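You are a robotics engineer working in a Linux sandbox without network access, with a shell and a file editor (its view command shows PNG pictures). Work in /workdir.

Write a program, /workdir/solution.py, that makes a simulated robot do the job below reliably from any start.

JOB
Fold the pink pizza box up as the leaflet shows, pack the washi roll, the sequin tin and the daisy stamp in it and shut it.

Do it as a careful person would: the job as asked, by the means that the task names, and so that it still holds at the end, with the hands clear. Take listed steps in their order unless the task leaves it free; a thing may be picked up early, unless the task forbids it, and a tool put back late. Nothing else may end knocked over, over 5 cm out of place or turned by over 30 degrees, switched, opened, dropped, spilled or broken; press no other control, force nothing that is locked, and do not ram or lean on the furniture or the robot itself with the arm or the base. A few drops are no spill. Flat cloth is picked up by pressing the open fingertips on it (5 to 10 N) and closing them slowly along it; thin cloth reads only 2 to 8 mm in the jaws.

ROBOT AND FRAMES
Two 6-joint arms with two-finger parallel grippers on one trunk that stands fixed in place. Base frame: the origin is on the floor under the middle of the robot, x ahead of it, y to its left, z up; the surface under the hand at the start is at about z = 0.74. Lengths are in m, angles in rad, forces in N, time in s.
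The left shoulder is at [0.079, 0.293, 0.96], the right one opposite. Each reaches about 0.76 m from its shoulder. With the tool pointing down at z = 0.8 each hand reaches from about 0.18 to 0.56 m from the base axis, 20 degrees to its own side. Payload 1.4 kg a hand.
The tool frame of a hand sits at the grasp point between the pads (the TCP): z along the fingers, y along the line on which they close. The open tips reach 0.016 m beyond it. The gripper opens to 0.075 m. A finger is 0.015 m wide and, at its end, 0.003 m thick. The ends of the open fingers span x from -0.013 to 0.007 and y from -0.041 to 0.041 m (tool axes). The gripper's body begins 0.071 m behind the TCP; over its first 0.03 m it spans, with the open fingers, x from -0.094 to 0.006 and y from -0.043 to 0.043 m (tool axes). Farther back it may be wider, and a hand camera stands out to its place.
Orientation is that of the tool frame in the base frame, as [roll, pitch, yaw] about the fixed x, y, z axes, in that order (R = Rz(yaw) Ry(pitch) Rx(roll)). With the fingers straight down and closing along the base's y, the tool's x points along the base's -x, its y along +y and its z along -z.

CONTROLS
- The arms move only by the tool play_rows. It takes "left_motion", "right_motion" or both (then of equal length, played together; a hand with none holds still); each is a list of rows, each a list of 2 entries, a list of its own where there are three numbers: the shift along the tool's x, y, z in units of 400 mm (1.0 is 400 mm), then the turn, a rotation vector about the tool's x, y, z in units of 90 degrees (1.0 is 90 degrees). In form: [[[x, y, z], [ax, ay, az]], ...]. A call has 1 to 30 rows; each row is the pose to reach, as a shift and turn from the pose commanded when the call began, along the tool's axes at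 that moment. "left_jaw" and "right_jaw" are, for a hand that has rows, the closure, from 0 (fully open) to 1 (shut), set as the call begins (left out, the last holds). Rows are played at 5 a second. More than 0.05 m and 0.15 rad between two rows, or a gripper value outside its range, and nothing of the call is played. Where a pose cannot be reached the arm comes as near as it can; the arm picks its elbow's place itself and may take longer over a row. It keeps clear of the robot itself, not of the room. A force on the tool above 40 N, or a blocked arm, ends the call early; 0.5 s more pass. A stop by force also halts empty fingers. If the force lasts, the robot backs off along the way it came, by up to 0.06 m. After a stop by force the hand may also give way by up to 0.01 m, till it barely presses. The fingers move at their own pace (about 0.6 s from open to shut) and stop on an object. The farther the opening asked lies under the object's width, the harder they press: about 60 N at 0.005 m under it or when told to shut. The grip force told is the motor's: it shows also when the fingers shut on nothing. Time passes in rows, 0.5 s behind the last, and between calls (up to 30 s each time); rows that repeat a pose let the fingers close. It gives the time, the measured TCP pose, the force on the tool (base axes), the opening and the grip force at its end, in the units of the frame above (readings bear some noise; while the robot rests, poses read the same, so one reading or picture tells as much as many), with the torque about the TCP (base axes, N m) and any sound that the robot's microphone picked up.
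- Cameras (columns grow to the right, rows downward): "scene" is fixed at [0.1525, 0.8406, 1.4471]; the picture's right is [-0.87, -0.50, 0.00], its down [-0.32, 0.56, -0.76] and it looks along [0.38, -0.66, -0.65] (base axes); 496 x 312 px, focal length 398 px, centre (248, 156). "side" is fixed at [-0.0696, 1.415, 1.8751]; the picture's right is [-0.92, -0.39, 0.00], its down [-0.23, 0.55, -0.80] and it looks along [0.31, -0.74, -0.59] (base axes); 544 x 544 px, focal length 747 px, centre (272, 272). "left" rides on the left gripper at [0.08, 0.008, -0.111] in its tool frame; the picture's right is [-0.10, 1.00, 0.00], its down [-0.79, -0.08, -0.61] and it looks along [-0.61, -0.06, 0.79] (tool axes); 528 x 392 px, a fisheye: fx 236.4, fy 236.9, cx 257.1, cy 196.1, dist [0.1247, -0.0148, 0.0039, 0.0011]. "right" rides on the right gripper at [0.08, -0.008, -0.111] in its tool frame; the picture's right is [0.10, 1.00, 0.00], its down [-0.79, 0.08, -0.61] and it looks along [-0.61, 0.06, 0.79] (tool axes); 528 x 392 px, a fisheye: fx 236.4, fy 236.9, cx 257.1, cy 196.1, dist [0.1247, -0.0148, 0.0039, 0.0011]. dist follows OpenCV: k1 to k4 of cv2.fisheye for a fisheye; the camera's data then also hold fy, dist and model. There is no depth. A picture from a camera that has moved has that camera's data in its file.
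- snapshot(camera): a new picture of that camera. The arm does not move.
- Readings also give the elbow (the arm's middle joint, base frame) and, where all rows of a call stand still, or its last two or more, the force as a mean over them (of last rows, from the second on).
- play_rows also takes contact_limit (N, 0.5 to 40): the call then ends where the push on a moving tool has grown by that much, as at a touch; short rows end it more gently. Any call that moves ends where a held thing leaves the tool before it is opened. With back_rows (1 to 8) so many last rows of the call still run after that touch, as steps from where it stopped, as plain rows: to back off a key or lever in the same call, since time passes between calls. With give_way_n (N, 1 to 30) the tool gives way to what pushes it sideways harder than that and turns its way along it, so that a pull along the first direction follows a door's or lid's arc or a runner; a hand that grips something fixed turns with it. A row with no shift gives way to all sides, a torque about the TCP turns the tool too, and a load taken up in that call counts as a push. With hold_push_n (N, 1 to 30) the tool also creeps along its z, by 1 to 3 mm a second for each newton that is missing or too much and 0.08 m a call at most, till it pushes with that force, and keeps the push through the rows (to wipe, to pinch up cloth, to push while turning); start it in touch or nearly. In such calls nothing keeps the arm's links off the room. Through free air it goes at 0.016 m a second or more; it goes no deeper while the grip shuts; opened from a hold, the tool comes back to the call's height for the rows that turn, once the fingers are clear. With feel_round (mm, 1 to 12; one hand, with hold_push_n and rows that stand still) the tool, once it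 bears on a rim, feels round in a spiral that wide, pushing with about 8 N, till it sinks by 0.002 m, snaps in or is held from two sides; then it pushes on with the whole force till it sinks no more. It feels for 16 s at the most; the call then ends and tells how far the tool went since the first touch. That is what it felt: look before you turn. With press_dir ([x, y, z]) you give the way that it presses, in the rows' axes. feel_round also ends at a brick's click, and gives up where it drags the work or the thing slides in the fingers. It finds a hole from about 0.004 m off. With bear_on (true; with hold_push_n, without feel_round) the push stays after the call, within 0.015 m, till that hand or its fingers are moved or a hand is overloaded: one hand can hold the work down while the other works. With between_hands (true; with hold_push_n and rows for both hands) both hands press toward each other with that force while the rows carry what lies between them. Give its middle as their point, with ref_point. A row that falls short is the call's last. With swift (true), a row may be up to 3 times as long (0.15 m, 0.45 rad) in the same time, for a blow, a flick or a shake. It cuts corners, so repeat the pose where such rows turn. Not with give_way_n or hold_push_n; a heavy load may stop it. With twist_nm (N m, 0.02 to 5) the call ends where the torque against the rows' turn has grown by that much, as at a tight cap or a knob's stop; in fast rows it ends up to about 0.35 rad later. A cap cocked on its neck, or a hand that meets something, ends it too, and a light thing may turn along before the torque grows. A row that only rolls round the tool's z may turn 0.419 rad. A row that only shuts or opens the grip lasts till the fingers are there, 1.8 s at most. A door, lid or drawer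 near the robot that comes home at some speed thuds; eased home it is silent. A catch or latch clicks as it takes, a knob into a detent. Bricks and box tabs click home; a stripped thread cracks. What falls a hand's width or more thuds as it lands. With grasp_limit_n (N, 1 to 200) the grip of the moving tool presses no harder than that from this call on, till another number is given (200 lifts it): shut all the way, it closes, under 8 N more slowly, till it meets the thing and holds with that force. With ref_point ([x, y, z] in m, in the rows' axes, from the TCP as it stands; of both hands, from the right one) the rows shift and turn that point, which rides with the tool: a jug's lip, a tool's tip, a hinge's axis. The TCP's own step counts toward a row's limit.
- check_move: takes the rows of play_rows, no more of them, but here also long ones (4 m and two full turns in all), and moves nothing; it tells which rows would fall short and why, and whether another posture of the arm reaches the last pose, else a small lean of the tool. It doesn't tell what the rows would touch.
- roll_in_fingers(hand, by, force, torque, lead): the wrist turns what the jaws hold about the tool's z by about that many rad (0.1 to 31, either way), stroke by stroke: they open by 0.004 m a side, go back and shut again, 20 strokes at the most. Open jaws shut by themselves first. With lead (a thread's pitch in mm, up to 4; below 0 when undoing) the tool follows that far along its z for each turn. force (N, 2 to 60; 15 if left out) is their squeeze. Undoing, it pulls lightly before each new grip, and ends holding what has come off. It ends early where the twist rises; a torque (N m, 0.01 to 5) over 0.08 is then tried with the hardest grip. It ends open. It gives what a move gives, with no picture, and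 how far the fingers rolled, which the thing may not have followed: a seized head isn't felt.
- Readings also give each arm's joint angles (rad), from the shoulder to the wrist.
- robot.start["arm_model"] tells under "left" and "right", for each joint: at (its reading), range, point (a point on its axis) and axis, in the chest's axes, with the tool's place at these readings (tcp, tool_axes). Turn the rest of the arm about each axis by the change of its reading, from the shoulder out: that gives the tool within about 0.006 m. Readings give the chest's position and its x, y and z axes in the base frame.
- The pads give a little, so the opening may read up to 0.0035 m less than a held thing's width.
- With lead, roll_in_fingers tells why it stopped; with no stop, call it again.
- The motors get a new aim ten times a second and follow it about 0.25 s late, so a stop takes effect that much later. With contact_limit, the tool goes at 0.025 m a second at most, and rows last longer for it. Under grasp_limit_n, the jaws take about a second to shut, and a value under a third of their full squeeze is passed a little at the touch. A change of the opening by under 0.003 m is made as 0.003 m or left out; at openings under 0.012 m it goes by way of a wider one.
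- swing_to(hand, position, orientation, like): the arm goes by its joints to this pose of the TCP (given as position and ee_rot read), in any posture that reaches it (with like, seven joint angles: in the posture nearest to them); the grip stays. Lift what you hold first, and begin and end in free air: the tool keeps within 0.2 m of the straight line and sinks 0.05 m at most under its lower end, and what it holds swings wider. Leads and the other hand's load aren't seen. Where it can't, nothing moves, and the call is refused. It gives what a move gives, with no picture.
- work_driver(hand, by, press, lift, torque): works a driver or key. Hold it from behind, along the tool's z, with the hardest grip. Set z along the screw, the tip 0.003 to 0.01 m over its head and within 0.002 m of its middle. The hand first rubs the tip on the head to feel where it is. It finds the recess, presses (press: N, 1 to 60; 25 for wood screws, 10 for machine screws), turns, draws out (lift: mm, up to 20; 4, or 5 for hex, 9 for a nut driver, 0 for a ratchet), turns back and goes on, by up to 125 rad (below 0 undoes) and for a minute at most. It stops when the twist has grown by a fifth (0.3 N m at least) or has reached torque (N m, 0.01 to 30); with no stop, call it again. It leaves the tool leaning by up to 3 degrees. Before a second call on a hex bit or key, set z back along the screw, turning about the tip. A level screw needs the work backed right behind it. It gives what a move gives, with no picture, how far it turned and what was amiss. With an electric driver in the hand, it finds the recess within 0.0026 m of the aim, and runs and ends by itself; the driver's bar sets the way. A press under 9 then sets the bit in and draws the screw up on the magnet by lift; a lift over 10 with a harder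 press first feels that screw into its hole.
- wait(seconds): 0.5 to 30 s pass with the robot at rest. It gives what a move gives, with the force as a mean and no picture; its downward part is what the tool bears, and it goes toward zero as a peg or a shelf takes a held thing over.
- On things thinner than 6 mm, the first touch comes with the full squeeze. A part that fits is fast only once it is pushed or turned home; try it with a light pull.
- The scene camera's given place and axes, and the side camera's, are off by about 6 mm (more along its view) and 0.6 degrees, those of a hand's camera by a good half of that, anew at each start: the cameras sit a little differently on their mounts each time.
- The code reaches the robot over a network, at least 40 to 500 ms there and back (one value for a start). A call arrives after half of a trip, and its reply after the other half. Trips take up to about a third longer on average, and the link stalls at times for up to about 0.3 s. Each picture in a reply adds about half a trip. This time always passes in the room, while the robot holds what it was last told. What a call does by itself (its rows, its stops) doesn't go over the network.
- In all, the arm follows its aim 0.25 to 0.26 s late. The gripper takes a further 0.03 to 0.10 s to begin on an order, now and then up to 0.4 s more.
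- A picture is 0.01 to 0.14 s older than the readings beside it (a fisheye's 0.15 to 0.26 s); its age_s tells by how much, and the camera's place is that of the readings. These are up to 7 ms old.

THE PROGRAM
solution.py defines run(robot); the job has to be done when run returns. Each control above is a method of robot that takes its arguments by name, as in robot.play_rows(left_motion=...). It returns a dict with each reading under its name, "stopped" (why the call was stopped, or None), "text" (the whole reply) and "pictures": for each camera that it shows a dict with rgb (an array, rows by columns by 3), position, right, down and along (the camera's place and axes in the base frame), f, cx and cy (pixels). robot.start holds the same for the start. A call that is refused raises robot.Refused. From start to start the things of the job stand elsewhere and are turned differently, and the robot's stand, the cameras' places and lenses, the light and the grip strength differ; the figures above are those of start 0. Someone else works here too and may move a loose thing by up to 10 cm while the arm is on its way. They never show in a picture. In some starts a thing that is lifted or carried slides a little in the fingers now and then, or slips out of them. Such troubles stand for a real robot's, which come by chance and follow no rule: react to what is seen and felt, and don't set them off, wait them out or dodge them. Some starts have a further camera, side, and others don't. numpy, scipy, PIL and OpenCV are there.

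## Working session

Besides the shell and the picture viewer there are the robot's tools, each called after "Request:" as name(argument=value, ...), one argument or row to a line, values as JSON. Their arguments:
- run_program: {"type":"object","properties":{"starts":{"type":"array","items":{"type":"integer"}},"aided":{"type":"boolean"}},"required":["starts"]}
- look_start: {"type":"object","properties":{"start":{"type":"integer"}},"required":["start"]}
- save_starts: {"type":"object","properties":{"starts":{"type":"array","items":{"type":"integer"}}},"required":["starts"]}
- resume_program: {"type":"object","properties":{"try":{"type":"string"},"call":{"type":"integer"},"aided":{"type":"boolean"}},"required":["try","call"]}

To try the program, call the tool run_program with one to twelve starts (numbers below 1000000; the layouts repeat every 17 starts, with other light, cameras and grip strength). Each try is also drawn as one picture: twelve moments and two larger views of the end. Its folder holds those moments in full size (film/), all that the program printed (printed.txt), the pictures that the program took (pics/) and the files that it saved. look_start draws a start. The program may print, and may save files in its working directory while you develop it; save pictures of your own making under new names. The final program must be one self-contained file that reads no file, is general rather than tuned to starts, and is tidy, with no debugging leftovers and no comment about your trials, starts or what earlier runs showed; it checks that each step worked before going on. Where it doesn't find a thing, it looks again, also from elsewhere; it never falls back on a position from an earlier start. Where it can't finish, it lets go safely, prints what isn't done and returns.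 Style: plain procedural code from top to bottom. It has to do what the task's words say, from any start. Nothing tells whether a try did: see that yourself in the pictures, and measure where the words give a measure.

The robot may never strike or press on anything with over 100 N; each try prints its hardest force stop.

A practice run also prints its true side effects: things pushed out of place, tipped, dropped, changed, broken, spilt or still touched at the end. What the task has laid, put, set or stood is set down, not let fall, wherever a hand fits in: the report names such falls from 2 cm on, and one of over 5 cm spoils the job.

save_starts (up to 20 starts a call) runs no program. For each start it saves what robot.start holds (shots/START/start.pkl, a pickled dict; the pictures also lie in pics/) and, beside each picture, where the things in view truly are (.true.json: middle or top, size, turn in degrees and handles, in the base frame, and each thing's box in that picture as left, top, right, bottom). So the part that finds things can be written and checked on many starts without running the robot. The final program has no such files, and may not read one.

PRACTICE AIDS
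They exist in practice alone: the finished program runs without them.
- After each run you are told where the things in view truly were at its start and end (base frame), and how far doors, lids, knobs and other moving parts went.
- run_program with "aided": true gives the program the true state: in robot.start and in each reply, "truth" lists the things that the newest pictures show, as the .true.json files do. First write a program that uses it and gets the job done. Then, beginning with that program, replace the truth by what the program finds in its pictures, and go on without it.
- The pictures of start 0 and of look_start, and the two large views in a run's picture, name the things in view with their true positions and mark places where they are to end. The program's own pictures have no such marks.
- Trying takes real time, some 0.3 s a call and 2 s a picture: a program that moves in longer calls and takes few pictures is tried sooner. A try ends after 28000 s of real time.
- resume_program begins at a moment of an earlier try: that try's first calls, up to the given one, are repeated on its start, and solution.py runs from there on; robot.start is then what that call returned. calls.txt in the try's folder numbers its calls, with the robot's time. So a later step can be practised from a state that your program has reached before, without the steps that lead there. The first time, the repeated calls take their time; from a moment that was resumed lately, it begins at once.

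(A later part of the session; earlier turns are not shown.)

```bash
cd /workdir && wc -l src/*.py && cat src/80_steps.py src/90_run.py
```

```text
  159 src/10_arm.py
  131 src/20_state.py
  122 src/30_move.py
   78 src/40_box.py
  189 src/50_see.py
   51 src/60_hand.py
  121 src/62_look.py
   84 src/65_drag.py
  157 src/70_fold.py
  332 src/80_steps.py
   61 src/90_run.py
 1485 total
# ---------------------------------------------------------------- the leaflet's steps
# Each step is one attempt, and tells whether it worked. Folded card springs back, so each crease
# is bent past its place and held there. The places (x, y, yaw) are where the hands can do a step.

SIDES_PLACE = (0.35, 0.21, -90)
FRONT_EARS_WAY = [(0.35, 0.3, -100), (0.41, 0.375, -154)]
BACK_EARS_WAY = [(0.35, 0.34, -120), (0.35, 0.33, -60), (0.37, 0.33, -10)]
ROLL_PLACE = (0.34, 0.175, 3)
BACK_WALL_PLACE = (0.465, 0.172, 31)
LID_PLACE = (0.42, 0.17, 8)
PALM_GAP = 0.064
FRONT_GRIP = grip_on("front wall", (0, -97), (np.sin(28 * DEG), np.cos(28 * DEG)), 1, 3.3)


def look_down(rig, *creases, moved=0.004):
    look_from(rig, 0.1, creases, moved, left=(0.33, 0.36, 0.87), right=(0.33, 0.03, 0.87))


def lies_at(rig, place, within=0.012):
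    return np.linalg.norm(way_to(rig, place) * (1, 1, 0.15)) < within


def carry(rig, way):
    """Slide the box by its left side along a way of places, unless it already lies at the last."""
    if not lies_at(rig, way[-1]):
        nearest = np.argmin([abs(way_to(rig, place)[2]) for place in way])
        take_by_side(rig, *way[nearest:])
        let_go(rig, "left")
        look_down(rig, moved=0.005)


def raise_side(rig, side, angle):
    """With the same side's hand, get under a flat side, pinch it and take it to an angle."""
    hand, sign = side.split()[0], (-1 if "left" in side else 1)
    grip = side_grip(hand, side, [bent(rig, {side: 35}), bent(rig, {side: angle})])
    get_under(rig, hand, on_box(rig, sign * 124.8, 0, 0), -sign * box_pose(rig.x)[:3, 0])
    rig.x = bent(rig, {side: 35})
    go(rig, hand, gripping(rig.x, grip), swing=0.05, step=0.004, push=NO_PUSH)
    return grip


def set_side(rig, side, grip):
    """With the left hand pinching a side, bend it far in, let it come back upright and see that it stays."""
    bend(rig, {"left": grip}, {side: 143}, push=-3 * Z)
    rig.robot.wait(seconds=10)
    bend(rig, {"left": grip}, {side: 84})
    let_go(rig, "left")
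    look_down(rig, side, moved=0.01)
    return 74 < crease(rig, side) < 100


def fold_left_side(rig):
    slide_to(rig, SIDES_PLACE)
    if crease(rig, "left side") < 30:
        hold_down(rig, "right", (95, 0), 22)
        grip = raise_side(rig, "left side", 143)
        lift_off(rig, "right")
        travel(rig, right=parked("right"))
        shut_on_card(rig, "left")
    else:
        grip = side_grip("left", "left side", [rig.x, bent(rig, {"left side": 143})])
        pinch(rig, "left", grip)
    return set_side(rig, "left side", grip)


def fold_right_side(rig):
    if crease(rig, "right side") < 35:
        take_by_side(rig, SIDES_PLACE)
        travel(rig, jaws={"right": 0}, right=easy_pose("right", on_box(rig, 130, 0, 90), 30))
        bear(rig, left=-18 * Z)
        look(rig, "right", moved=0.005)
        grip = raise_side(rig, "right side", 85)
        let_go(rig, "left")
        travel(rig, left=parked("left"))
        shut_on_card(rig, "right")
        bend(rig, {"right": grip}, {"right side": reach_of(rig, "right", grip, "right side", 100)}, push=-3 * Z)
        rig.robot.wait(seconds=6)
        bend(rig, {"right": grip}, {"right side": crease(rig, "right side") * SET_SHARE})
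        let_go(rig, "right")
        look_down(rig, "right side", moved=0.01)
    travel(rig, right=parked("right"))
    grip = side_grip("left", "right side", [rig.x, bent(rig, {"right side": 143})])
    pinch(rig, "left", grip)
    return set_side(rig, "right side", grip)


def fold_ear(rig, ear, way, held):
    carry(rig, way)
    across, along = (-1 if "left" in ear else 1), (-1 if "front" in ear else 1)
    grip = grip_on(ear, (across * 109, along * 103), (-across, 0), -1)
    hold_down(rig, "right", held, 4)
    angle = reach_of(rig, "left", grip, ear, 148)
    pinch(rig, "left", grip)
    bend(rig, {"left": grip}, {ear: angle})
    rig.robot.wait(seconds=8)
    bend(rig, {"left": grip}, {ear: angle * SET_SHARE})
    let_go(rig, "left")
    lift_off(rig, "right")
    look_down(rig, ear)
    return 72 < crease(rig, ear) < 105


def raise_front_wall(rig):
    carry(rig, BACK_EARS_WAY)
    inward = box_pose(rig.x)[:3, 1]
    hold_down(rig, "left", (0, 20), 20)
    if crease(rig, "front wall") < 12:
        get_under(rig, "right", on_box(rig, 0, -169.3, 0), inward)
        rig.x = bent(rig, {"front wall": 8})
    else:
        travel(rig, jaws={"right": jaw_for(0.03)}, right=shovel("right", on_box(rig, 0, -185, 12), inward, 50, 0.03))
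    go(rig, "right", shovel("right", on_box(rig, 0, -155, 12), inward, 50, 0.03), step=0.004, swing=0.06, push=NO_PUSH)
    for angle, leans, force in ((40, (50, 50), 2.2), (70, (50, 45), 2.2), (92, (45, 45), 3)):
        sweep(rig, "right", "inner wall", [(0, -152)], {"front wall": angle}, inward, leans, force)
    rig.robot.wait(seconds=8)
    sweep(rig, "right", "inner wall", [(0, -152)], {"front wall": 48}, inward, (45, 50), 0)
    go(rig, "right", shifted(rig.aim["right"], -0.04 * inward))
    lift_off(rig, "left", 0.12)
    rig.x = bent(rig, {"front wall": 52})
    look_from(rig, creases=["front wall"], left=(0.33, 0.42, 0.89), right=(0.33, 0.0, 0.89))
    return crease(rig, "front wall") > 35


def eased(hand, tip):
    """The pose tipped about the line of the jaws, to the side that spares the joints."""
    return max([tip @ pose(rot=turn(Y, side * 20 * DEG)) for side in (1, -1)], key=lambda m: joint_room(hand, m))


def roll_inner_wall(rig):
    if not lies_at(rig, ROLL_PLACE, 0.02):
        travel(rig, 0.14, right=easy_pose("right", (0.33, -0.1, 0.89)))
        take_by_side(rig, ROLL_PLACE)
        let_go(rig, "left")
        look_from(rig, moved=0.005, left=(0.36, 0.32, 0.89), right=(0.33, -0.03, 0.89))
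    inward, gap = box_pose(rig.x)[:3, 1], 0.046
    hold_down(rig, "left", (0, 105), 15)

    def rolling(wall, rolled, lean):
        top = min(0.65 * rolled, 95)
        x = bent(rig, {"front wall": wall, "wall top": top, "inner wall": rolled - top})
        return eased("right", shovel("right", outer_face(x, "inner wall", (0, -160))[0], inward, lean, -gap - 0.002))

    # The front wall's angle, how far the inner wall is rolled, the hand's lean, its push inward and down.
    marks = [(50, 0, 35, 0, 0), (90, 0, 30, 0.5, 0), (90, 30, 25, 3.2, 2.8), (90, 60, 20, 2, 5),
             (90, 80, 12, -1.5, 6), (90, 100, 6, -3.5, 5.5), (90, 135, 0, -4, 4)]
    travel(rig, 0.1, jaws={"right": jaw_for(gap)}, right=shifted(rolling(*marks[0][:3]), -0.03 * inward))
    go(rig, "right", rolling(*marks[0][:3]), step=0.008)
    for a, b in zip(marks, marks[1:]):
        rows = np.linspace(a, b, 9)[1:]
        follow(rig, {"right": [rolling(*row[:3]) for row in rows]}, {"right": rows[:, 3:] @ [inward, -Z]})
    astride = eased("right", hand_pose("right", on_box(rig, 0, -55.6, 28), -Z, inward))
    go(rig, "right", astride, jaw=jaw_for(0.032), step=0.004, push=NO_PUSH, rest=2)
    lift_off(rig, "left")
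    rig.heard = ""
    set_jaw(rig, "right", 0, 20)
    squeezed = rig.reply["right_finger_gap"]
    set_jaw(rig, "right", 0, 3, 12)
    for push in (14, 17, 20, 23):
        if "click" not in rig.heard and tip_pose(rig, "right")[2, 3] > TABLE + 0.016:
            bear(rig, right=-push * Z)
    bear(rig, right=NO_PUSH)
    set_jaw(rig, "right", 0.04)
    lift_off(rig, "right", 0.1)
    square = ["front wall", "wall top", "inner wall", "left side", "right side", "left front ear", "right front ear"]
    for hinge in square:
        forget(rig, hinge, 1.5 * DEG, 90 * DEG)
    rig.x[SLOT["box"][:2]] += 0.012 * inward[:2]
    look_from(rig, creases=["front wall"], moved=0.01, left=(0.36, 0.32, 0.89), right=(0.33, -0.07, 0.89))
    if not 0.005 < squeezed < 0.012 or crease(rig, "front wall") < 80:
        return False
    on_top = hand_pose("left", on_box(rig, 0, -64.5, 51), -Z, box_pose(rig.x)[:3, 0])
    travel(rig, 0.1, {"left": 0}, left=shifted(on_top, 0.012 * Z))
    go(rig, "left", on_top, step=0.003)
    bear(rig, left=-8 * Z)
    bear(rig, left=-16 * Z)
    rig.robot.wait(seconds=5)
    lift_off(rig, "left", 0.1)
    look_from(rig, creases=["front wall"], left=(0.36, 0.32, 0.89), right=(0.33, -0.03, 0.89))
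    return "click" in rig.heard and crease(rig, "front wall") > 80


def hold_front(rig):
    """Have the right hand pinch the front wall, if it doesn't already."""
    if rig.jaw["right"] < 1 or not 0.005 < rig.reply["right_finger_gap"] < 0.012:
        pinch(rig, "right", FRONT_GRIP, 0.14)


def raise_back_wall(rig):
    front = {"right": FRONT_GRIP}
    hold_front(rig)
    bend(rig, front, {}, BACK_WALL_PLACE)
    look_from(rig, 0.1, left=(0.33, 0.4, 0.9))
    inward = -box_pose(rig.x)[:3, 1]
    bend(rig, front, {"floor": 6})
    travel(rig, 0.1, jaws={"left": jaw_for(0.05)}, left=shovel("left", on_box(rig, 0, 300, 9), inward, 50, 0.05))
    go(rig, "left", shovel("left", on_box(rig, 0, 268, 9), inward, 50, 0.05), step=0.006)
    bend(rig, front, {"floor": 0})
    rig.x = bent(rig, {"back wall": 3})
    sweep(rig, "left", "flap", [(0, 270)], {"back wall": 45}, inward, (50, 45), 1, 0.05)
    sweep(rig, "left", "flap", [(0, 270)], {"back wall": 95}, inward, (45, 45), 1, 0.025)
    rig.robot.wait(seconds=6)
    sweep(rig, "left", "flap", [(0, 270)], {"back wall": 45}, inward, (45, 35), 0, 0.025)
    go(rig, "left", backed(rig.aim["left"], 0.03), step=0.01)
    look_from(rig, 0.2, ["back wall"], left=(0.3, 0.36, 0.96))
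    return crease(rig, "back wall") > 25


def look_at_lid(rig, *creases):
    travel(rig, 0.25, {"left": 0}, left=easy_pose("left", (0.36, 0.38, 1.0)))
    loosen(rig, "floor", 0.01)
    look(rig, "left", "right", creases=["back wall", *creases])


def fold_on_lid(rig, grip, first, last, angle, least):
    """Fold a wing or the flap in. The right hand sets the box's place and pitch so that the left can follow."""
    grips = {"left": grip, "right": FRONT_GRIP}
    travel(rig, 0.25, {"left": 0}, left=easy_pose("left", (0.36, 0.38, 1.0)))
    hold_front(rig)
    bend(rig, {"right": FRONT_GRIP}, {"floor": first["floor"]}, first["place"])
    look_at_lid(rig)
    pinch(rig, "left", grip, 0.2)
    bend(rig, grips, {"floor": last["floor"], "back wall": last["back wall"], grip.panel: angle}, last["place"])
    rig.robot.wait(seconds=7)
    if grip.panel == "flap":
        bend(rig, grips, {"back wall": 42, "floor": 0, "flap": angle * SET_SHARE}, (0.43, 0.18, 8))
    else:
        bend(rig, grips, {"back wall": 42, grip.panel: angle * SET_SHARE})
    let_go(rig, "left")
    look_at_lid(rig, grip.panel)
    return crease(rig, grip.panel) > least


def fold_left_wing(rig):
    grip = grip_on("left wing", (-102, 212), (np.sin(33 * DEG), -np.cos(33 * DEG)), 1)
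    return fold_on_lid(rig, grip, {"place": (0.479, 0.19, 32), "floor": 35},
                       {"place": (0.459, 0.19, 32), "floor": 9, "back wall": 34}, 152, 78)


def fold_right_wing(rig):
    grip = grip_on("right wing", (102, 212), (-np.sin(35 * DEG), -np.cos(35 * DEG)), -1)
    return fold_on_lid(rig, grip, {"place": (0.402, 0.178, 61), "floor": 0},
                       {"place": (0.402, 0.178, 61), "floor": 0, "back wall": 54}, 152, 78)


def fold_flap(rig):
    grip = grip_on("flap", (0, 270), (np.sin(37 * DEG), -np.cos(37 * DEG)), -1)
    return fold_on_lid(rig, grip, {"place": (0.45, 0.21, 10), "floor": 10},
                       {"place": (0.45, 0.21, 10), "floor": 15, "back wall": 15}, 112, 45)


def set_box_down(rig, place):
    """Slide the box to a place by its front wall and let go of it."""
    hold_front(rig)
    bend(rig, {"right": FRONT_GRIP}, {"floor": 0}, place)
    let_go(rig, "right")
    forget(rig, "floor", 0.1 * DEG, 0)
    travel(rig, 0.14, {"right": 0}, right=easy_pose("right", (0.36, 0.0, 0.9)))
    look(rig, "left", "right", creases=["back wall"])


def palm(x):
    """The left hand, open, with its far fingertip on the lid and, once the lid is flat enough, its near one by the hinge."""
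    at, normal = outer_face(x, "lid", (0, 190))
    lean = np.arctan2(-normal @ box_pose(x)[:3, 1], -normal[2]) / DEG
    return shovel("left", at, -box_pose(x)[:3, 1], min(lean, 50), -PALM_GAP)


def swing_lid_over(rig):
    """The right hand holds the front wall down while the left brings the lid over the box."""
    backward = box_pose(rig.x)[:3, 1]
    wall_top = shovel("right", on_box(rig, 0, -62, 51), backward, 48)
    travel(rig, jaws={"right": 1}, right=shifted(wall_top, 0.011 * Z))
    go(rig, "right", wall_top, step=0.003)
    bear(rig, right=-6 * Z)
    bear(rig, right=3 * backward - 12 * Z)
    rig.x = bent(rig, {"back wall": crease(rig, "back wall") - 8})
    behind = shovel("left", outer_face(rig.x, "lid", (0, 226))[0], -backward, 53)
    travel(rig, 0.2, {"left": 1}, left=shifted(behind, 0.05 * backward))
    go(rig, "left", behind, step=0.008)
    sweep(rig, "left", "lid", [(0, 226), (0, 190)], {"back wall": 90}, -backward, (53, 50), 0.8, 0)
    go(rig, "left", palm(rig.x), jaw=jaw_for(PALM_GAP), rest=2)
    way = states(rig.x, bent(rig, {"lid": 60}))
    pushes = [force * outer_face(x, "lid", (0, 190))[1] for x, force in zip(way, np.linspace(1, 3, len(way)))]
    follow(rig, {"left": [palm(x) for x in way]}, {"left": pushes})
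    rig.x = way[-1]
    bear(rig, left=-backward - 3.5 * Z)
    bear(rig, right=-5 * Z)
    bear(rig, right=NO_PUSH)
    go(rig, "right", *(shovel("right", on_box(rig, 0, y, z), backward, 48) for y, z in ((-75, 58), (-115, 80))), step=0.012)


def tuck_flap(rig):
    """The right fingertip folds the flap under and leads it past the front wall while the left hand lowers the lid."""
    backward, rest = box_pose(rig.x)[:3, 1], crease(rig, "flap")

    def touching(x, along):
        at, normal = outer_face(x, "flap", (0, 245.8 + along))
        return shovel("right", at, backward, 42), normal

    first = touching(rig.x, 26)[0]
    go(rig, "right", shifted(first, 0.025 * Z - 0.035 * backward), shifted(first, 0.018 * Z), step=0.012)
    go(rig, "right", first, step=0.004)
    # The lid's and the flap's angle, the fingertip's distance from the flap's crease, its push and the left's push down.
    marks = np.array([(60, rest, 26, 0.5, 3.5), (60, 88, 26, 2.1, 4.5), (60, 104, 28, 2.8, 6), (72, 106, 32, 2.6, 7), (80, 100, 17, 2.6, 7)])
    rows = np.vstack([np.linspace(a, b, 7)[1:] for a, b in zip(marks, marks[1:])])
    paths, pushes = {"left": [], "right": []}, {"left": [], "right": []}
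    for lid, flap, along, force, down in rows:
        x = bent(rig, {"lid": lid, "flap": flap})
        tip, normal = touching(x, along)
        paths["left"].append(palm(x))
        paths["right"].append(tip)
        pushes["right"].append(force * normal)
        pushes["left"].append(-backward * max(force * normal @ backward, 1) - down * Z)
    follow(rig, paths, pushes, rest=0)
    rig.x = bent(rig, {"lid": 80, "flap": 95})
    away = shovel("right", on_box(rig, 0, -100, 75), backward, 42)
    follow(rig, {"right": between(rig.aim["right"], away, 0.008), "left": [rig.aim["left"]]}, {"right": NO_PUSH, "left": -2 * backward - 7 * Z})


def shut_lid(rig):
    set_box_down(rig, LID_PLACE)
    swing_lid_over(rig)
    tuck_flap(rig)
    way = states(rig.x, bent(rig, {"lid": 89.5, "flap": 90}), 2 * DEG)
    follow(rig, {"left": [palm(x) for x in way]})
    rig.robot.wait(seconds=10)
    travel(rig, jaws={"right": 0}, right=easy_pose("right", (0.33, -0.03, 0.87)))
    lift_off(rig, "left", 0.15)
    rig.robot.wait(seconds=10)
    rig.x = bent(rig, {"back wall": 90, "lid": 90, "flap": 90, "left wing": 90, "right wing": 90})
    look_from(rig, creases=["lid"], left=(0.33, 0.36, 0.87), right=(0.33, -0.03, 0.87))
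    return crease(rig, "lid") > 84
# ---------------------------------------------------------------- the job

TRIES = 4
STEPS = [
    ("find the box", find_box),
    ("learn how the arms sit", learn_arms),
    ("fold the left side up", fold_left_side),
    ("fold the right side up", fold_right_side),
    ("fold the left front ear in", lambda rig: fold_ear(rig, "left front ear", FRONT_EARS_WAY, (30, 180))),
    ("fold the right front ear in", lambda rig: fold_ear(rig, "right front ear", FRONT_EARS_WAY, (15, 185))),
    ("fold the left back ear in", lambda rig: fold_ear(rig, "left back ear", BACK_EARS_WAY, (45, -140))),
    ("fold the right back ear in", lambda rig: fold_ear(rig, "right back ear", BACK_EARS_WAY, (-45, -140))),
    ("fold the front wall up", raise_front_wall),
    ("roll the inner wall over", roll_inner_wall),
    ("fold the back wall up", raise_back_wall),
    ("fold the left wing in", fold_left_wing),
    ("fold the right wing in", fold_right_wing),
    ("fold the flap in", fold_flap),
    ("shut the lid", shut_lid)]


def withdraw(rig):
    """Stop pushing, let go and raise both hands."""
    for hand in HANDS:
        with suppress(Trouble, rig.robot.Refused):
            rig.aim[hand] = reachable(hand, tip_pose(rig, hand))
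            rig.push[hand] = NO_PUSH
            set_jaw(rig, hand, np.clip(rig.reply[hand + "_finger_gap"] + 0.012, 0.03, JAW_SPAN), 3)
        with suppress(Trouble, rig.robot.Refused):
            clear = reachable(hand, backed(rig.aim[hand], 0.04))
            go(rig, hand, clear, step=0.01)
    for hand in HANDS:
        with suppress(Trouble, rig.robot.Refused):
            travel(rig, 0.2, **{hand: parked(hand)})


def do_step(rig, what, step):
    """Try a step a few times, letting go and finding the box anew after a mishap."""
    lost = False
    for _ in range(TRIES):
        try:
            if lost:
                find_box(rig, [hinge for hinge in HINGES if hinge in what])
            lost = False
            if step(rig):
                return True
            print(f"Tried to {what}, but it didn't hold.")
        except (Trouble, rig.robot.Refused) as trouble:
            print(f"Tried to {what}, but {trouble}.")
            withdraw(rig)
            lost = True
    return False


def run(robot):
    rig = new_rig(robot)
    for number, (what, step) in enumerate(STEPS):
        if not do_step(rig, what, step):
            withdraw(rig)
            print("Not done: " + "; ".join(what for what, _ in STEPS[number:]) + ".")
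            return
```

```bash
cd /workdir && cat src/70_fold.py src/20_state.py src/30_move.py
```

```text
# ---------------------------------------------------------------- working on panels

JAW_SPAN = 0.075
SET_SHARE = 0.59


def jaw_for(gap):
    return 1 - gap / JAW_SPAN


def states(a, b, step=4 * DEG):
    """The box's states on the way from a (left out) to b."""
    change = np.abs(b - a)
    count = int(max(change[HINGE_SLOTS].max() / step, (change[SLOT["box"]] / (0.01, 0.01, 0.06)).max())) + 1
    return np.linspace(a, b, count + 1)[1:]


def grip_on(panel, at, pointing, side, depth=0.0):
    """A hand's pose on a panel, in the flat blank's frame (mm); side tells which way round the hand is."""
    z = unit([*pointing, 0])
    axes = np.array([np.cross(side * Z, z), side * Z, z]).T
    return SimpleNamespace(panel=panel, pose=pose(np.array([*at, depth]) * MM, axes))


def gripping(x, grip):
    return placed_panels(x)[grip.panel] @ grip.pose


def backed(tip, distance):
    return tip @ pose((0, 0, -distance))


def bend(rig, grips, angles, place=None, push=None):
    """With hands that pinch its panels, take the box to new crease angles and perhaps to another place."""
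    way = states(rig.x, bent(rig, angles, place))
    pushes = None if push is None else {hand: push for hand in grips}
    follow(rig, {hand: [gripping(x, grip) for x in way] for hand, grip in grips.items()}, pushes, rest=2)
    rig.x[SLOT["box"]], rig.x[HINGE_SLOTS] = way[-1][SLOT["box"]], way[-1][HINGE_SLOTS]


def set_jaw(rig, hand, gap, rows=5, force=200):
    follow(rig, {hand: [rig.aim[hand]]}, jaws={hand: jaw_for(gap)}, rest=rows, grasp_limit_n=force)


def shut_on_card(rig, hand):
    set_jaw(rig, hand, 0)
    if rig.reply[hand + "_finger_gap"] < 0.0008:
        raise Trouble("the card wasn't between the fingers")


def pinch(rig, hand, grip, height=0.09):
    """Come down on a panel's edge and shut the fingers on it."""
    tip = gripping(rig.x, grip)
    travel(rig, height, jaws={hand: jaw_for(0.04)}, **{hand: backed(tip, 0.04)})
    go(rig, hand, tip, step=0.006)
    shut_on_card(rig, hand)


def let_go(rig, hand, back=0.04):
    bear(rig, **{hand: NO_PUSH})
    set_jaw(rig, hand, 0.03, 3)
    go(rig, hand, reachable(hand, backed(rig.aim[hand], back)), step=0.01)


def hold_down(rig, hand, spot, force):
    """Press shut fingers on a spot (mm, in the box's frame)."""
    tip = pressing_pose(hand, on_box(rig, *spot, 2.8))
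    travel(rig, jaws={hand: 1}, **{hand: shifted(tip, 0.015 * Z)})
    go(rig, hand, tip, step=0.004)
    bear(rig, **{hand: -force * Z})


def lift_off(rig, hand, height=0.09):
    bear(rig, **{hand: NO_PUSH})
    go(rig, hand, raised(hand, rig.aim[hand], height), step=0.012)


def shovel(hand, at, inward, lean, gap=0.0):
    """The hand leaning back from a level direction, with its lower fingertip at a place."""
    pointing = inward * np.sin(lean * DEG) - Z * np.cos(lean * DEG)
    upward = inward * np.cos(lean * DEG) + Z * np.sin(lean * DEG)
    return hand_pose(hand, at + upward * gap / 2, pointing, upward)


def felt(rig, hand, point, height):
    """Learn from a touch that a point of the hand is at a known height."""
    arm = read_joints(rig, hand), rig.heading[hand], rig.push[hand]
    slots = np.concatenate([SLOT[hand, name] for name in ARM_ERRORS])
    expected, matrix = slopes(lambda x: apply(true_tip(x, hand, *arm), point)[2:], rig.x, slots)
    loosen(rig, (hand, "drift"), [0, 0, 0.003, 0, 0, 0])
    rig.x, rig.cov = kalman(rig.x, rig.cov, matrix, height - expected, np.array([0.0005 ** -2]))


def get_under(rig, hand, edge, inward):
    """Raise a flat edge by friction with one corner of a fingertip, and swing the other corner under it."""
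    gap = 0.03
    plain = shovel(hand, edge, inward, 20, gap)[:3, :3]
    along = np.cross(Z, inward)
    corner = np.array([-0.006, -np.sign(plain[:, 1] @ inward) * gap / 2, 0])
    side = np.sign(plain[:, 0] @ along)

    def placed(ahead, up, roll, yaw, lean=0):
        rot = turn(along, -lean * DEG) @ turn(Z, side * yaw * DEG) @ turn(inward, -side * roll * DEG) @ plain
        return pose(edge + (ahead * inward + up * Z) * MM - rot @ corner, rot)

    travel(rig, jaws={hand: jaw_for(gap)}, **{hand: placed(-14, 14, 0, 15)})
    go(rig, hand, placed(-12, 0, 0, 15), step=0.005, push=-4 * Z, rest=2)
    felt(rig, hand, corner, TABLE + 0.001)
    go(rig, hand, placed(0, 0, 0, 15), step=0.003, push=4 * inward - 3 * Z)
    marks = np.array([[0, 0, 0, 0, 15, 0, 4, -3], [3, 0, 0, 0, 15, 0, 7.5, -2], [12, 0, 15, 20, 15, 0, 7.5, 0],
                      [20, 0, 15, 20, -20, 0, 7.5, 0], [27, 5, 15, 20, -20, 30, 3, 0], [29, 10, 15, 20, -20, 30, 2, 0]])
    rows = np.array([np.interp(np.arange(1, 30), marks[:, 0], column) for column in marks.T[1:]]).T
    follow(rig, {hand: [placed(*row[:5]) for row in rows]}, {hand: rows[:, 5:] @ [inward, Z]})


def outer_face(x, panel, spot):
    """The place of a spot (mm, in the flat blank's frame) on a panel's outer face, and the way into that face."""
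    frame = placed_panels(x)[panel]
    return apply(frame, (spot[0] * MM, spot[1] * MM, -BOARD / 2)), frame[:3, 2]


def sweep(rig, hand, panel, spots, angles, inward, leans, force, gap=0.035):
    """Push a panel round with the lower fingertip on its outer face, from a first spot and lean to a last."""
    way = states(rig.x, bent(rig, angles))
    path, pushes = [], []
    for k, (x, spot, lean) in enumerate(zip(way, np.linspace(spots[0], spots[-1], len(way)), np.linspace(*leans, len(way)))):
        at, normal = outer_face(x, panel, spot)
        path.append(shovel(hand, at, inward, lean, gap))
        pushes.append(rig.push[hand] + (force * normal - rig.push[hand]) * min((k + 1) / 3, 1))
    follow(rig, {hand: path}, {hand: pushes}, {hand: jaw_for(gap)})
    rig.x[HINGE_SLOTS] = way[-1][HINGE_SLOTS]


def reach_of(rig, hand, grip, hinge, angle):
    """How far toward an angle a hand can turn a panel in one grip."""
    reached = crease(rig, hinge)
    for x in states(rig.x, bent(rig, {hinge: angle})):
        if joint_room(hand, gripping(x, grip)) < 0.05:
            break
        reached = float(x[SLOT[hinge][0]]) / DEG
    return reached


def side_grip(hand, side, marks):
    """A hand's grip on the middle of a side, the way round that suits some states of the box best."""
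    sign = -1 if "left" in side else 1
    grips = [grip_on(side, (sign * 108, 0), (-sign, 0), way) for way in (1, -1)]
    return max(grips, key=lambda grip: min(joint_room(hand, gripping(x, grip)) for x in marks))


def take_by_side(rig, *places):
    """Pinch the left side and slide the box by it through some places."""
    grip = side_grip("left", "left side", [rig.x] + [bent(rig, {}, place) for place in places])
    pinch(rig, "left", grip)
    lifted = SimpleNamespace(panel=grip.panel, pose=backed(grip.pose, 0.002))
    for place in places:
        bend(rig, {"left": lifted}, {}, place)
# ---------------------------------------------------------------- what is known
# One Kalman filter holds each arm's errors, the fixed cameras' errors, the box's place and its creases.

HINGES = ["left side", "right side", "left front ear", "right front ear", "left back ear", "right back ear",
          "front wall", "wall top", "inner wall", "back wall", "lid", "left wing", "right wing", "flap", "floor"]
ARM_ERRORS = {
    "zero": ([0, 0, 0, 0, 0, 0], [0.015, 0.015, 0.015, 0.025, 0.025, 0.025]),
    "sag": ([0.001, 0.0007, 0.0013, 0.006, 0.018, 0.005], [1e-5, 0.0006, 0.001, 0.005, 0.012, 0.005]),
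    "base": ([0] * 6, [0.004] * 3 + [0.008] * 3),
    "mount": ([0] * 6, [0.003] * 3 + [0.006] * 3),
    "drift": ([0] * 6, [0.0012] * 3 + [0.003] * 3)}
UNKNOWNS = {(hand, name): prior for hand in HANDS for name, prior in ARM_ERRORS.items()}
UNKNOWNS.update({camera: ([0] * 6, [0.007] * 3 + [0.011] * 3) for camera in ("scene", "side")})
UNKNOWNS["box"] = ([0] * 3, [0.02, 0.02, 0.1])
UNKNOWNS.update({hinge: ([0], [0.1 * DEG]) for hinge in HINGES})
ENDS = np.cumsum([len(mean) for mean, _ in UNKNOWNS.values()])
SLOT = {key: np.arange(end - len(mean), end) for (key, (mean, _)), end in zip(UNKNOWNS.items(), ENDS)}
HINGE_SLOTS = np.concatenate([SLOT[hinge] for hinge in HINGES])


def read_tcp(reply, hand):
    return pose(reply[hand + "_position"], Rotation.from_euler("xyz", reply[hand + "_ee_rot"]).as_matrix())


def given_camera(picture):
    return pose(picture["position"], np.array([picture["right"], picture["down"], picture["along"]]).T)


def new_rig(robot):
    start = robot.start
    rig = SimpleNamespace(robot=robot, reply=start, ordered={}, heading={}, mount={}, aim={}, jaw={}, push={}, heard="")
    rig.x = np.concatenate([mean for mean, _ in UNKNOWNS.values()]).astype(float)
    rig.cov = np.diag(np.concatenate([spread for _, spread in UNKNOWNS.values()]) ** 2)
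    rig.fixed_cameras = [name for name in ("scene", "side") if name in start["pictures"]]
    for hand in HANDS:
        rig.ordered[hand] = read_tcp(start, hand)
        rig.heading[hand] = np.zeros(6)
        rig.jaw[hand] = 0.0
        rig.push[hand] = np.zeros(3)
        rig.mount[hand] = TIP_TO_TCP @ inverse(rig.ordered[hand]) @ given_camera(start["pictures"][hand])
        rig.aim[hand] = tip_pose(rig, hand)
    return rig


def read_joints(rig, hand):
    return joints_for(hand, read_tcp(rig.reply, hand) @ inverse(TIP_TO_TCP))


def base_error(x, hand):
    about = pose(arm_base(hand))
    return about @ nudge(x[SLOT[hand, "base"]]) @ inverse(about)


def joint_error(x, hand, q, heading, push):
    load = weight_torques(hand, q) - jacobian(hand, q).T @ push
    return x[SLOT[hand, "zero"]] + x[SLOT[hand, "sag"]] * load - BACKLASH * heading


def true_tip(x, hand, q, heading, push):
    tip = base_error(x, hand) @ forward(hand, q + joint_error(x, hand, q, heading, push))
    drift = x[SLOT[hand, "drift"]]
    return pose(tip[:3, 3] + drift[:3], spin(drift[3:]) @ tip[:3, :3])


def tip_pose(rig, hand):
    """Where the fingertips truly are."""
    return true_tip(rig.x, hand, read_joints(rig, hand), rig.heading[hand], rig.push[hand])


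def motor_angles(rig, hand, tip, push):
    """What the joints read when the fingertips truly have this pose."""
    drift = rig.x[SLOT[hand, "drift"]]
    tip = pose(tip[:3, 3] - drift[:3], spin(-drift[3:]) @ tip[:3, :3])
    q = joints_for(hand, inverse(base_error(rig.x, hand)) @ tip)
    return q - joint_error(rig.x, hand, q, 0, push)


def box_pose(x):
    """The box's frame: on the table under the middle of its floor, y toward the lid."""
    px, py, yaw = x[SLOT["box"]]
    return pose((px, py, TABLE), turn(Z, yaw))


def crease(rig, hinge):
    """A crease's angle in degrees."""
    return float(rig.x[SLOT[hinge][0]]) / DEG


def on_box(rig, x, y, z):
    """The place in the room of a point given in mm in the box's frame."""
    return apply(box_pose(rig.x), np.array([x, y, z]) * MM)


def bent(rig, angles, place=None):
    """The unknowns with some creases at other angles, and perhaps the box at another place (angles in degrees)."""
    x = rig.x.copy()
    for hinge, angle in angles.items():
        x[SLOT[hinge]] = angle * DEG
    if place is not None:
        x[SLOT["box"]] += way_to(rig, place)
    return x


def way_to(rig, place):
    """Shift and shortest turn from where the box lies to a place (x, y, yaw in degrees)."""
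    way = np.array(place) * (1, 1, DEG) - rig.x[SLOT["box"]]
    way[2] = (way[2] + np.pi) % (2 * np.pi) - np.pi
    return way


def forget(rig, key, spread, value=None):
    """Make something uncertain again, around a new value if one is given."""
    slot = SLOT[key]
    rig.cov[slot, :] = 0
    rig.cov[:, slot] = 0
    rig.cov[slot, slot] = np.square(spread)
    if value is not None:
        rig.x[slot] = value


def loosen(rig, key, spread):
    rig.cov[SLOT[key], SLOT[key]] += np.square(spread)


def fade_drift(rig, hand, keep):
    """What a picture showed of an arm's leftover error holds less the farther the arm moves."""
    slot = SLOT[hand, "drift"]
    rig.x[slot] *= keep
    rig.cov[slot, :] *= keep
    rig.cov[:, slot] *= keep
    loosen(rig, (hand, "drift"), np.array(ARM_ERRORS["drift"][1]) * np.sqrt(1 - keep ** 2))
# ---------------------------------------------------------------- moving

NO_PUSH = np.zeros(3)


def dead_band(hand, q):
    """How far each joint trails its order through friction."""
    return np.array([0.007, 0.014, 0.014, 0.014, 0.013, 0.013]) + [0, 0.001, 0, 0, 0, 0] * np.abs(weight_torques(hand, q))


def blend(a, b, share):
    twist = unspin(a[:3, :3].T @ b[:3, :3])
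    return pose(a[:3, 3] + share * (b[:3, 3] - a[:3, 3]), a[:3, :3] @ spin(share * twist))


def play(rig, orders, jaws=None, **options):
    """Send TCP poses to the robot as rows, both hands in step."""
    count = max(len(path) for path in orders.values())
    paths = {hand: [rig.ordered[hand]] + path + path[-1:] * (count - len(path)) for hand, path in orders.items()}
    steps = []
    for i in range(count):
        parts = max(len(between(path[i], path[i + 1], 0.048, 0.145)) for path in paths.values())
        for k in range(1, parts + 1):
            steps.append({hand: blend(path[i], path[i + 1], k / parts) for hand, path in paths.items()})
    for first in range(0, len(steps), 30):
        batch = steps[first:first + 30]
        call = dict(options)
        for hand in paths:
            back = inverse(rig.ordered[hand])
            rows = [back @ step[hand] for step in batch]
            call[hand + "_motion"] = [[(m[:3, 3] / 0.4).tolist(), (unspin(m[:3, :3]) / (np.pi / 2)).tolist()] for m in rows]
            if jaws and hand in jaws:
                call[hand + "_jaw"] = rig.jaw[hand] = float(jaws[hand])
        rig.reply = rig.robot.play_rows(**call)
        rig.heard += rig.reply.get("heard") or ""
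        cause = rig.reply["stopped"] or next((key for key in rig.reply if "out of reach" in key), None)
        for hand in paths:
            rig.ordered[hand] = read_tcp(rig.reply, hand) if cause else batch[-1][hand]
            if cause:
                rig.push[hand] = NO_PUSH
                rig.aim[hand] = tip_pose(rig, hand)
        if cause:
            raise (Slip if "left the tool" in cause else Trouble)(f"a move ended early: {cause}")


def follow(rig, paths, pushes=None, jaws=None, rest=1, **options):
    """Move the fingertips through poses, one a row, leading each joint by its friction.

    pushes gives a hand a force (base axes) to bear on what it touches: one to build up to, or one a row."""
    orders = {}
    for hand, path in paths.items():
        before = start = motor_angles(rig, hand, rig.aim[hand], rig.push[hand])
        forces = np.asarray((pushes or {}).get(hand, rig.push[hand]), float)
        if forces.ndim == 1:
            path = path + path[-1:] * (int(np.linalg.norm(forces - rig.push[hand]) / 2.5) - len(path))
            forces = np.linspace(rig.push[hand], forces, len(path) + 1)[1:]
        orders[hand] = []
        last = joints_for(hand, rig.aim[hand])
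        for tip, force in zip(path, forces):
            if joint_room(hand, tip) < -0.02:
                raise Trouble(f"the {hand} arm can't reach {np.round(tip[:3, 3], 3)}")
            q, plain = motor_angles(rig, hand, tip, force), joints_for(hand, tip)
            heading = rig.heading[hand] = np.clip(rig.heading[hand] + (plain - last) / 0.002, -1, 1)
            lead = heading * (dead_band(hand, q) + BACKLASH) + jacobian(hand, q).T @ force / STIFFNESS
            ordered = np.clip(q + lead, JOINT_RANGE[:, 0] + 0.01, JOINT_RANGE[:, 1] - 0.01)
            orders[hand].append(forward(hand, ordered) @ TIP_TO_TCP)
            before, last = q, plain
        orders[hand] += orders[hand][-1:] * rest
        rig.aim[hand], rig.push[hand] = path[-1], forces[-1]
        fade_drift(rig, hand, np.exp(-np.linalg.norm(before - start)))
    play(rig, orders, jaws, **options)


def go(rig, hand, *poses, jaw=None, push=None, step=0.02, swing=0.1, **options):
    """Move one hand along straight lines through the poses."""
    follow(rig, {hand: through([rig.aim[hand], *poses], step, swing)},
           None if push is None else {hand: push}, None if jaw is None else {hand: jaw}, **options)


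def bear(rig, **pushes):
    """Change what the hands push with, where they are."""
    follow(rig, {hand: [rig.aim[hand]] for hand in pushes}, pushes)


def arc_by_joints(hand, a, b):
    """Poses from a (left out) to b with all joints turning evenly."""
    qa, qb = joints_for(hand, a), joints_for(hand, b)
    count = int(max(np.abs(qb - qa).max() / 0.11, np.linalg.norm(b[:3, 3] - a[:3, 3]) / 0.03)) + 1
    return [forward(hand, qa + (qb - qa) * k / count) for k in range(1, count + 1)]


def reachable(hand, tip):
    """The pose itself, or one near it where a joint would run out."""
    margin = np.array([0.02, 0.02, 0.04, 0.02, 0.02, 0.02])
    return forward(hand, np.clip(joints_for(hand, tip), JOINT_RANGE[:, 0] + margin, JOINT_RANGE[:, 1] - margin))


def raised(hand, tip, height):
    """The same pose, no lower than a height over the table."""
    return reachable(hand, shifted(tip, Z * max(TABLE + height - tip[2, 3], 0)))


def travel_path(rig, hand, tip, height):
    """Up to a height over the table, across and down to a pose."""
    a, b = raised(hand, rig.aim[hand], height), raised(hand, tip, height)
    across = [raised(hand, m, height) for m in arc_by_joints(hand, a, b)]
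    return [reachable(hand, m) for m in between(rig.aim[hand], a, 0.02) + across + between(b, tip, 0.02)]


def travel(rig, height=0.09, jaws=None, **tips):
    follow(rig, {hand: travel_path(rig, hand, tip, height) for hand, tip in tips.items()}, jaws=jaws, rest=2)


def insist(rig, *hands, most=6.0):
    """Push so much harder that the fingertips get to where they were sent."""
    pushes = {}
    for hand in hands:
        speeds = jacobian(hand, read_joints(rig, hand))
        give = speeds / STIFFNESS @ speeds.T
        force = rig.push[hand] + np.linalg.solve(give + 0.001 * np.eye(3), (rig.aim[hand] - tip_pose(rig, hand))[:3, 3])
        pushes[hand] = force * min(most / (np.linalg.norm(force) + 1e-9), 1)
    bear(rig, **pushes)
```

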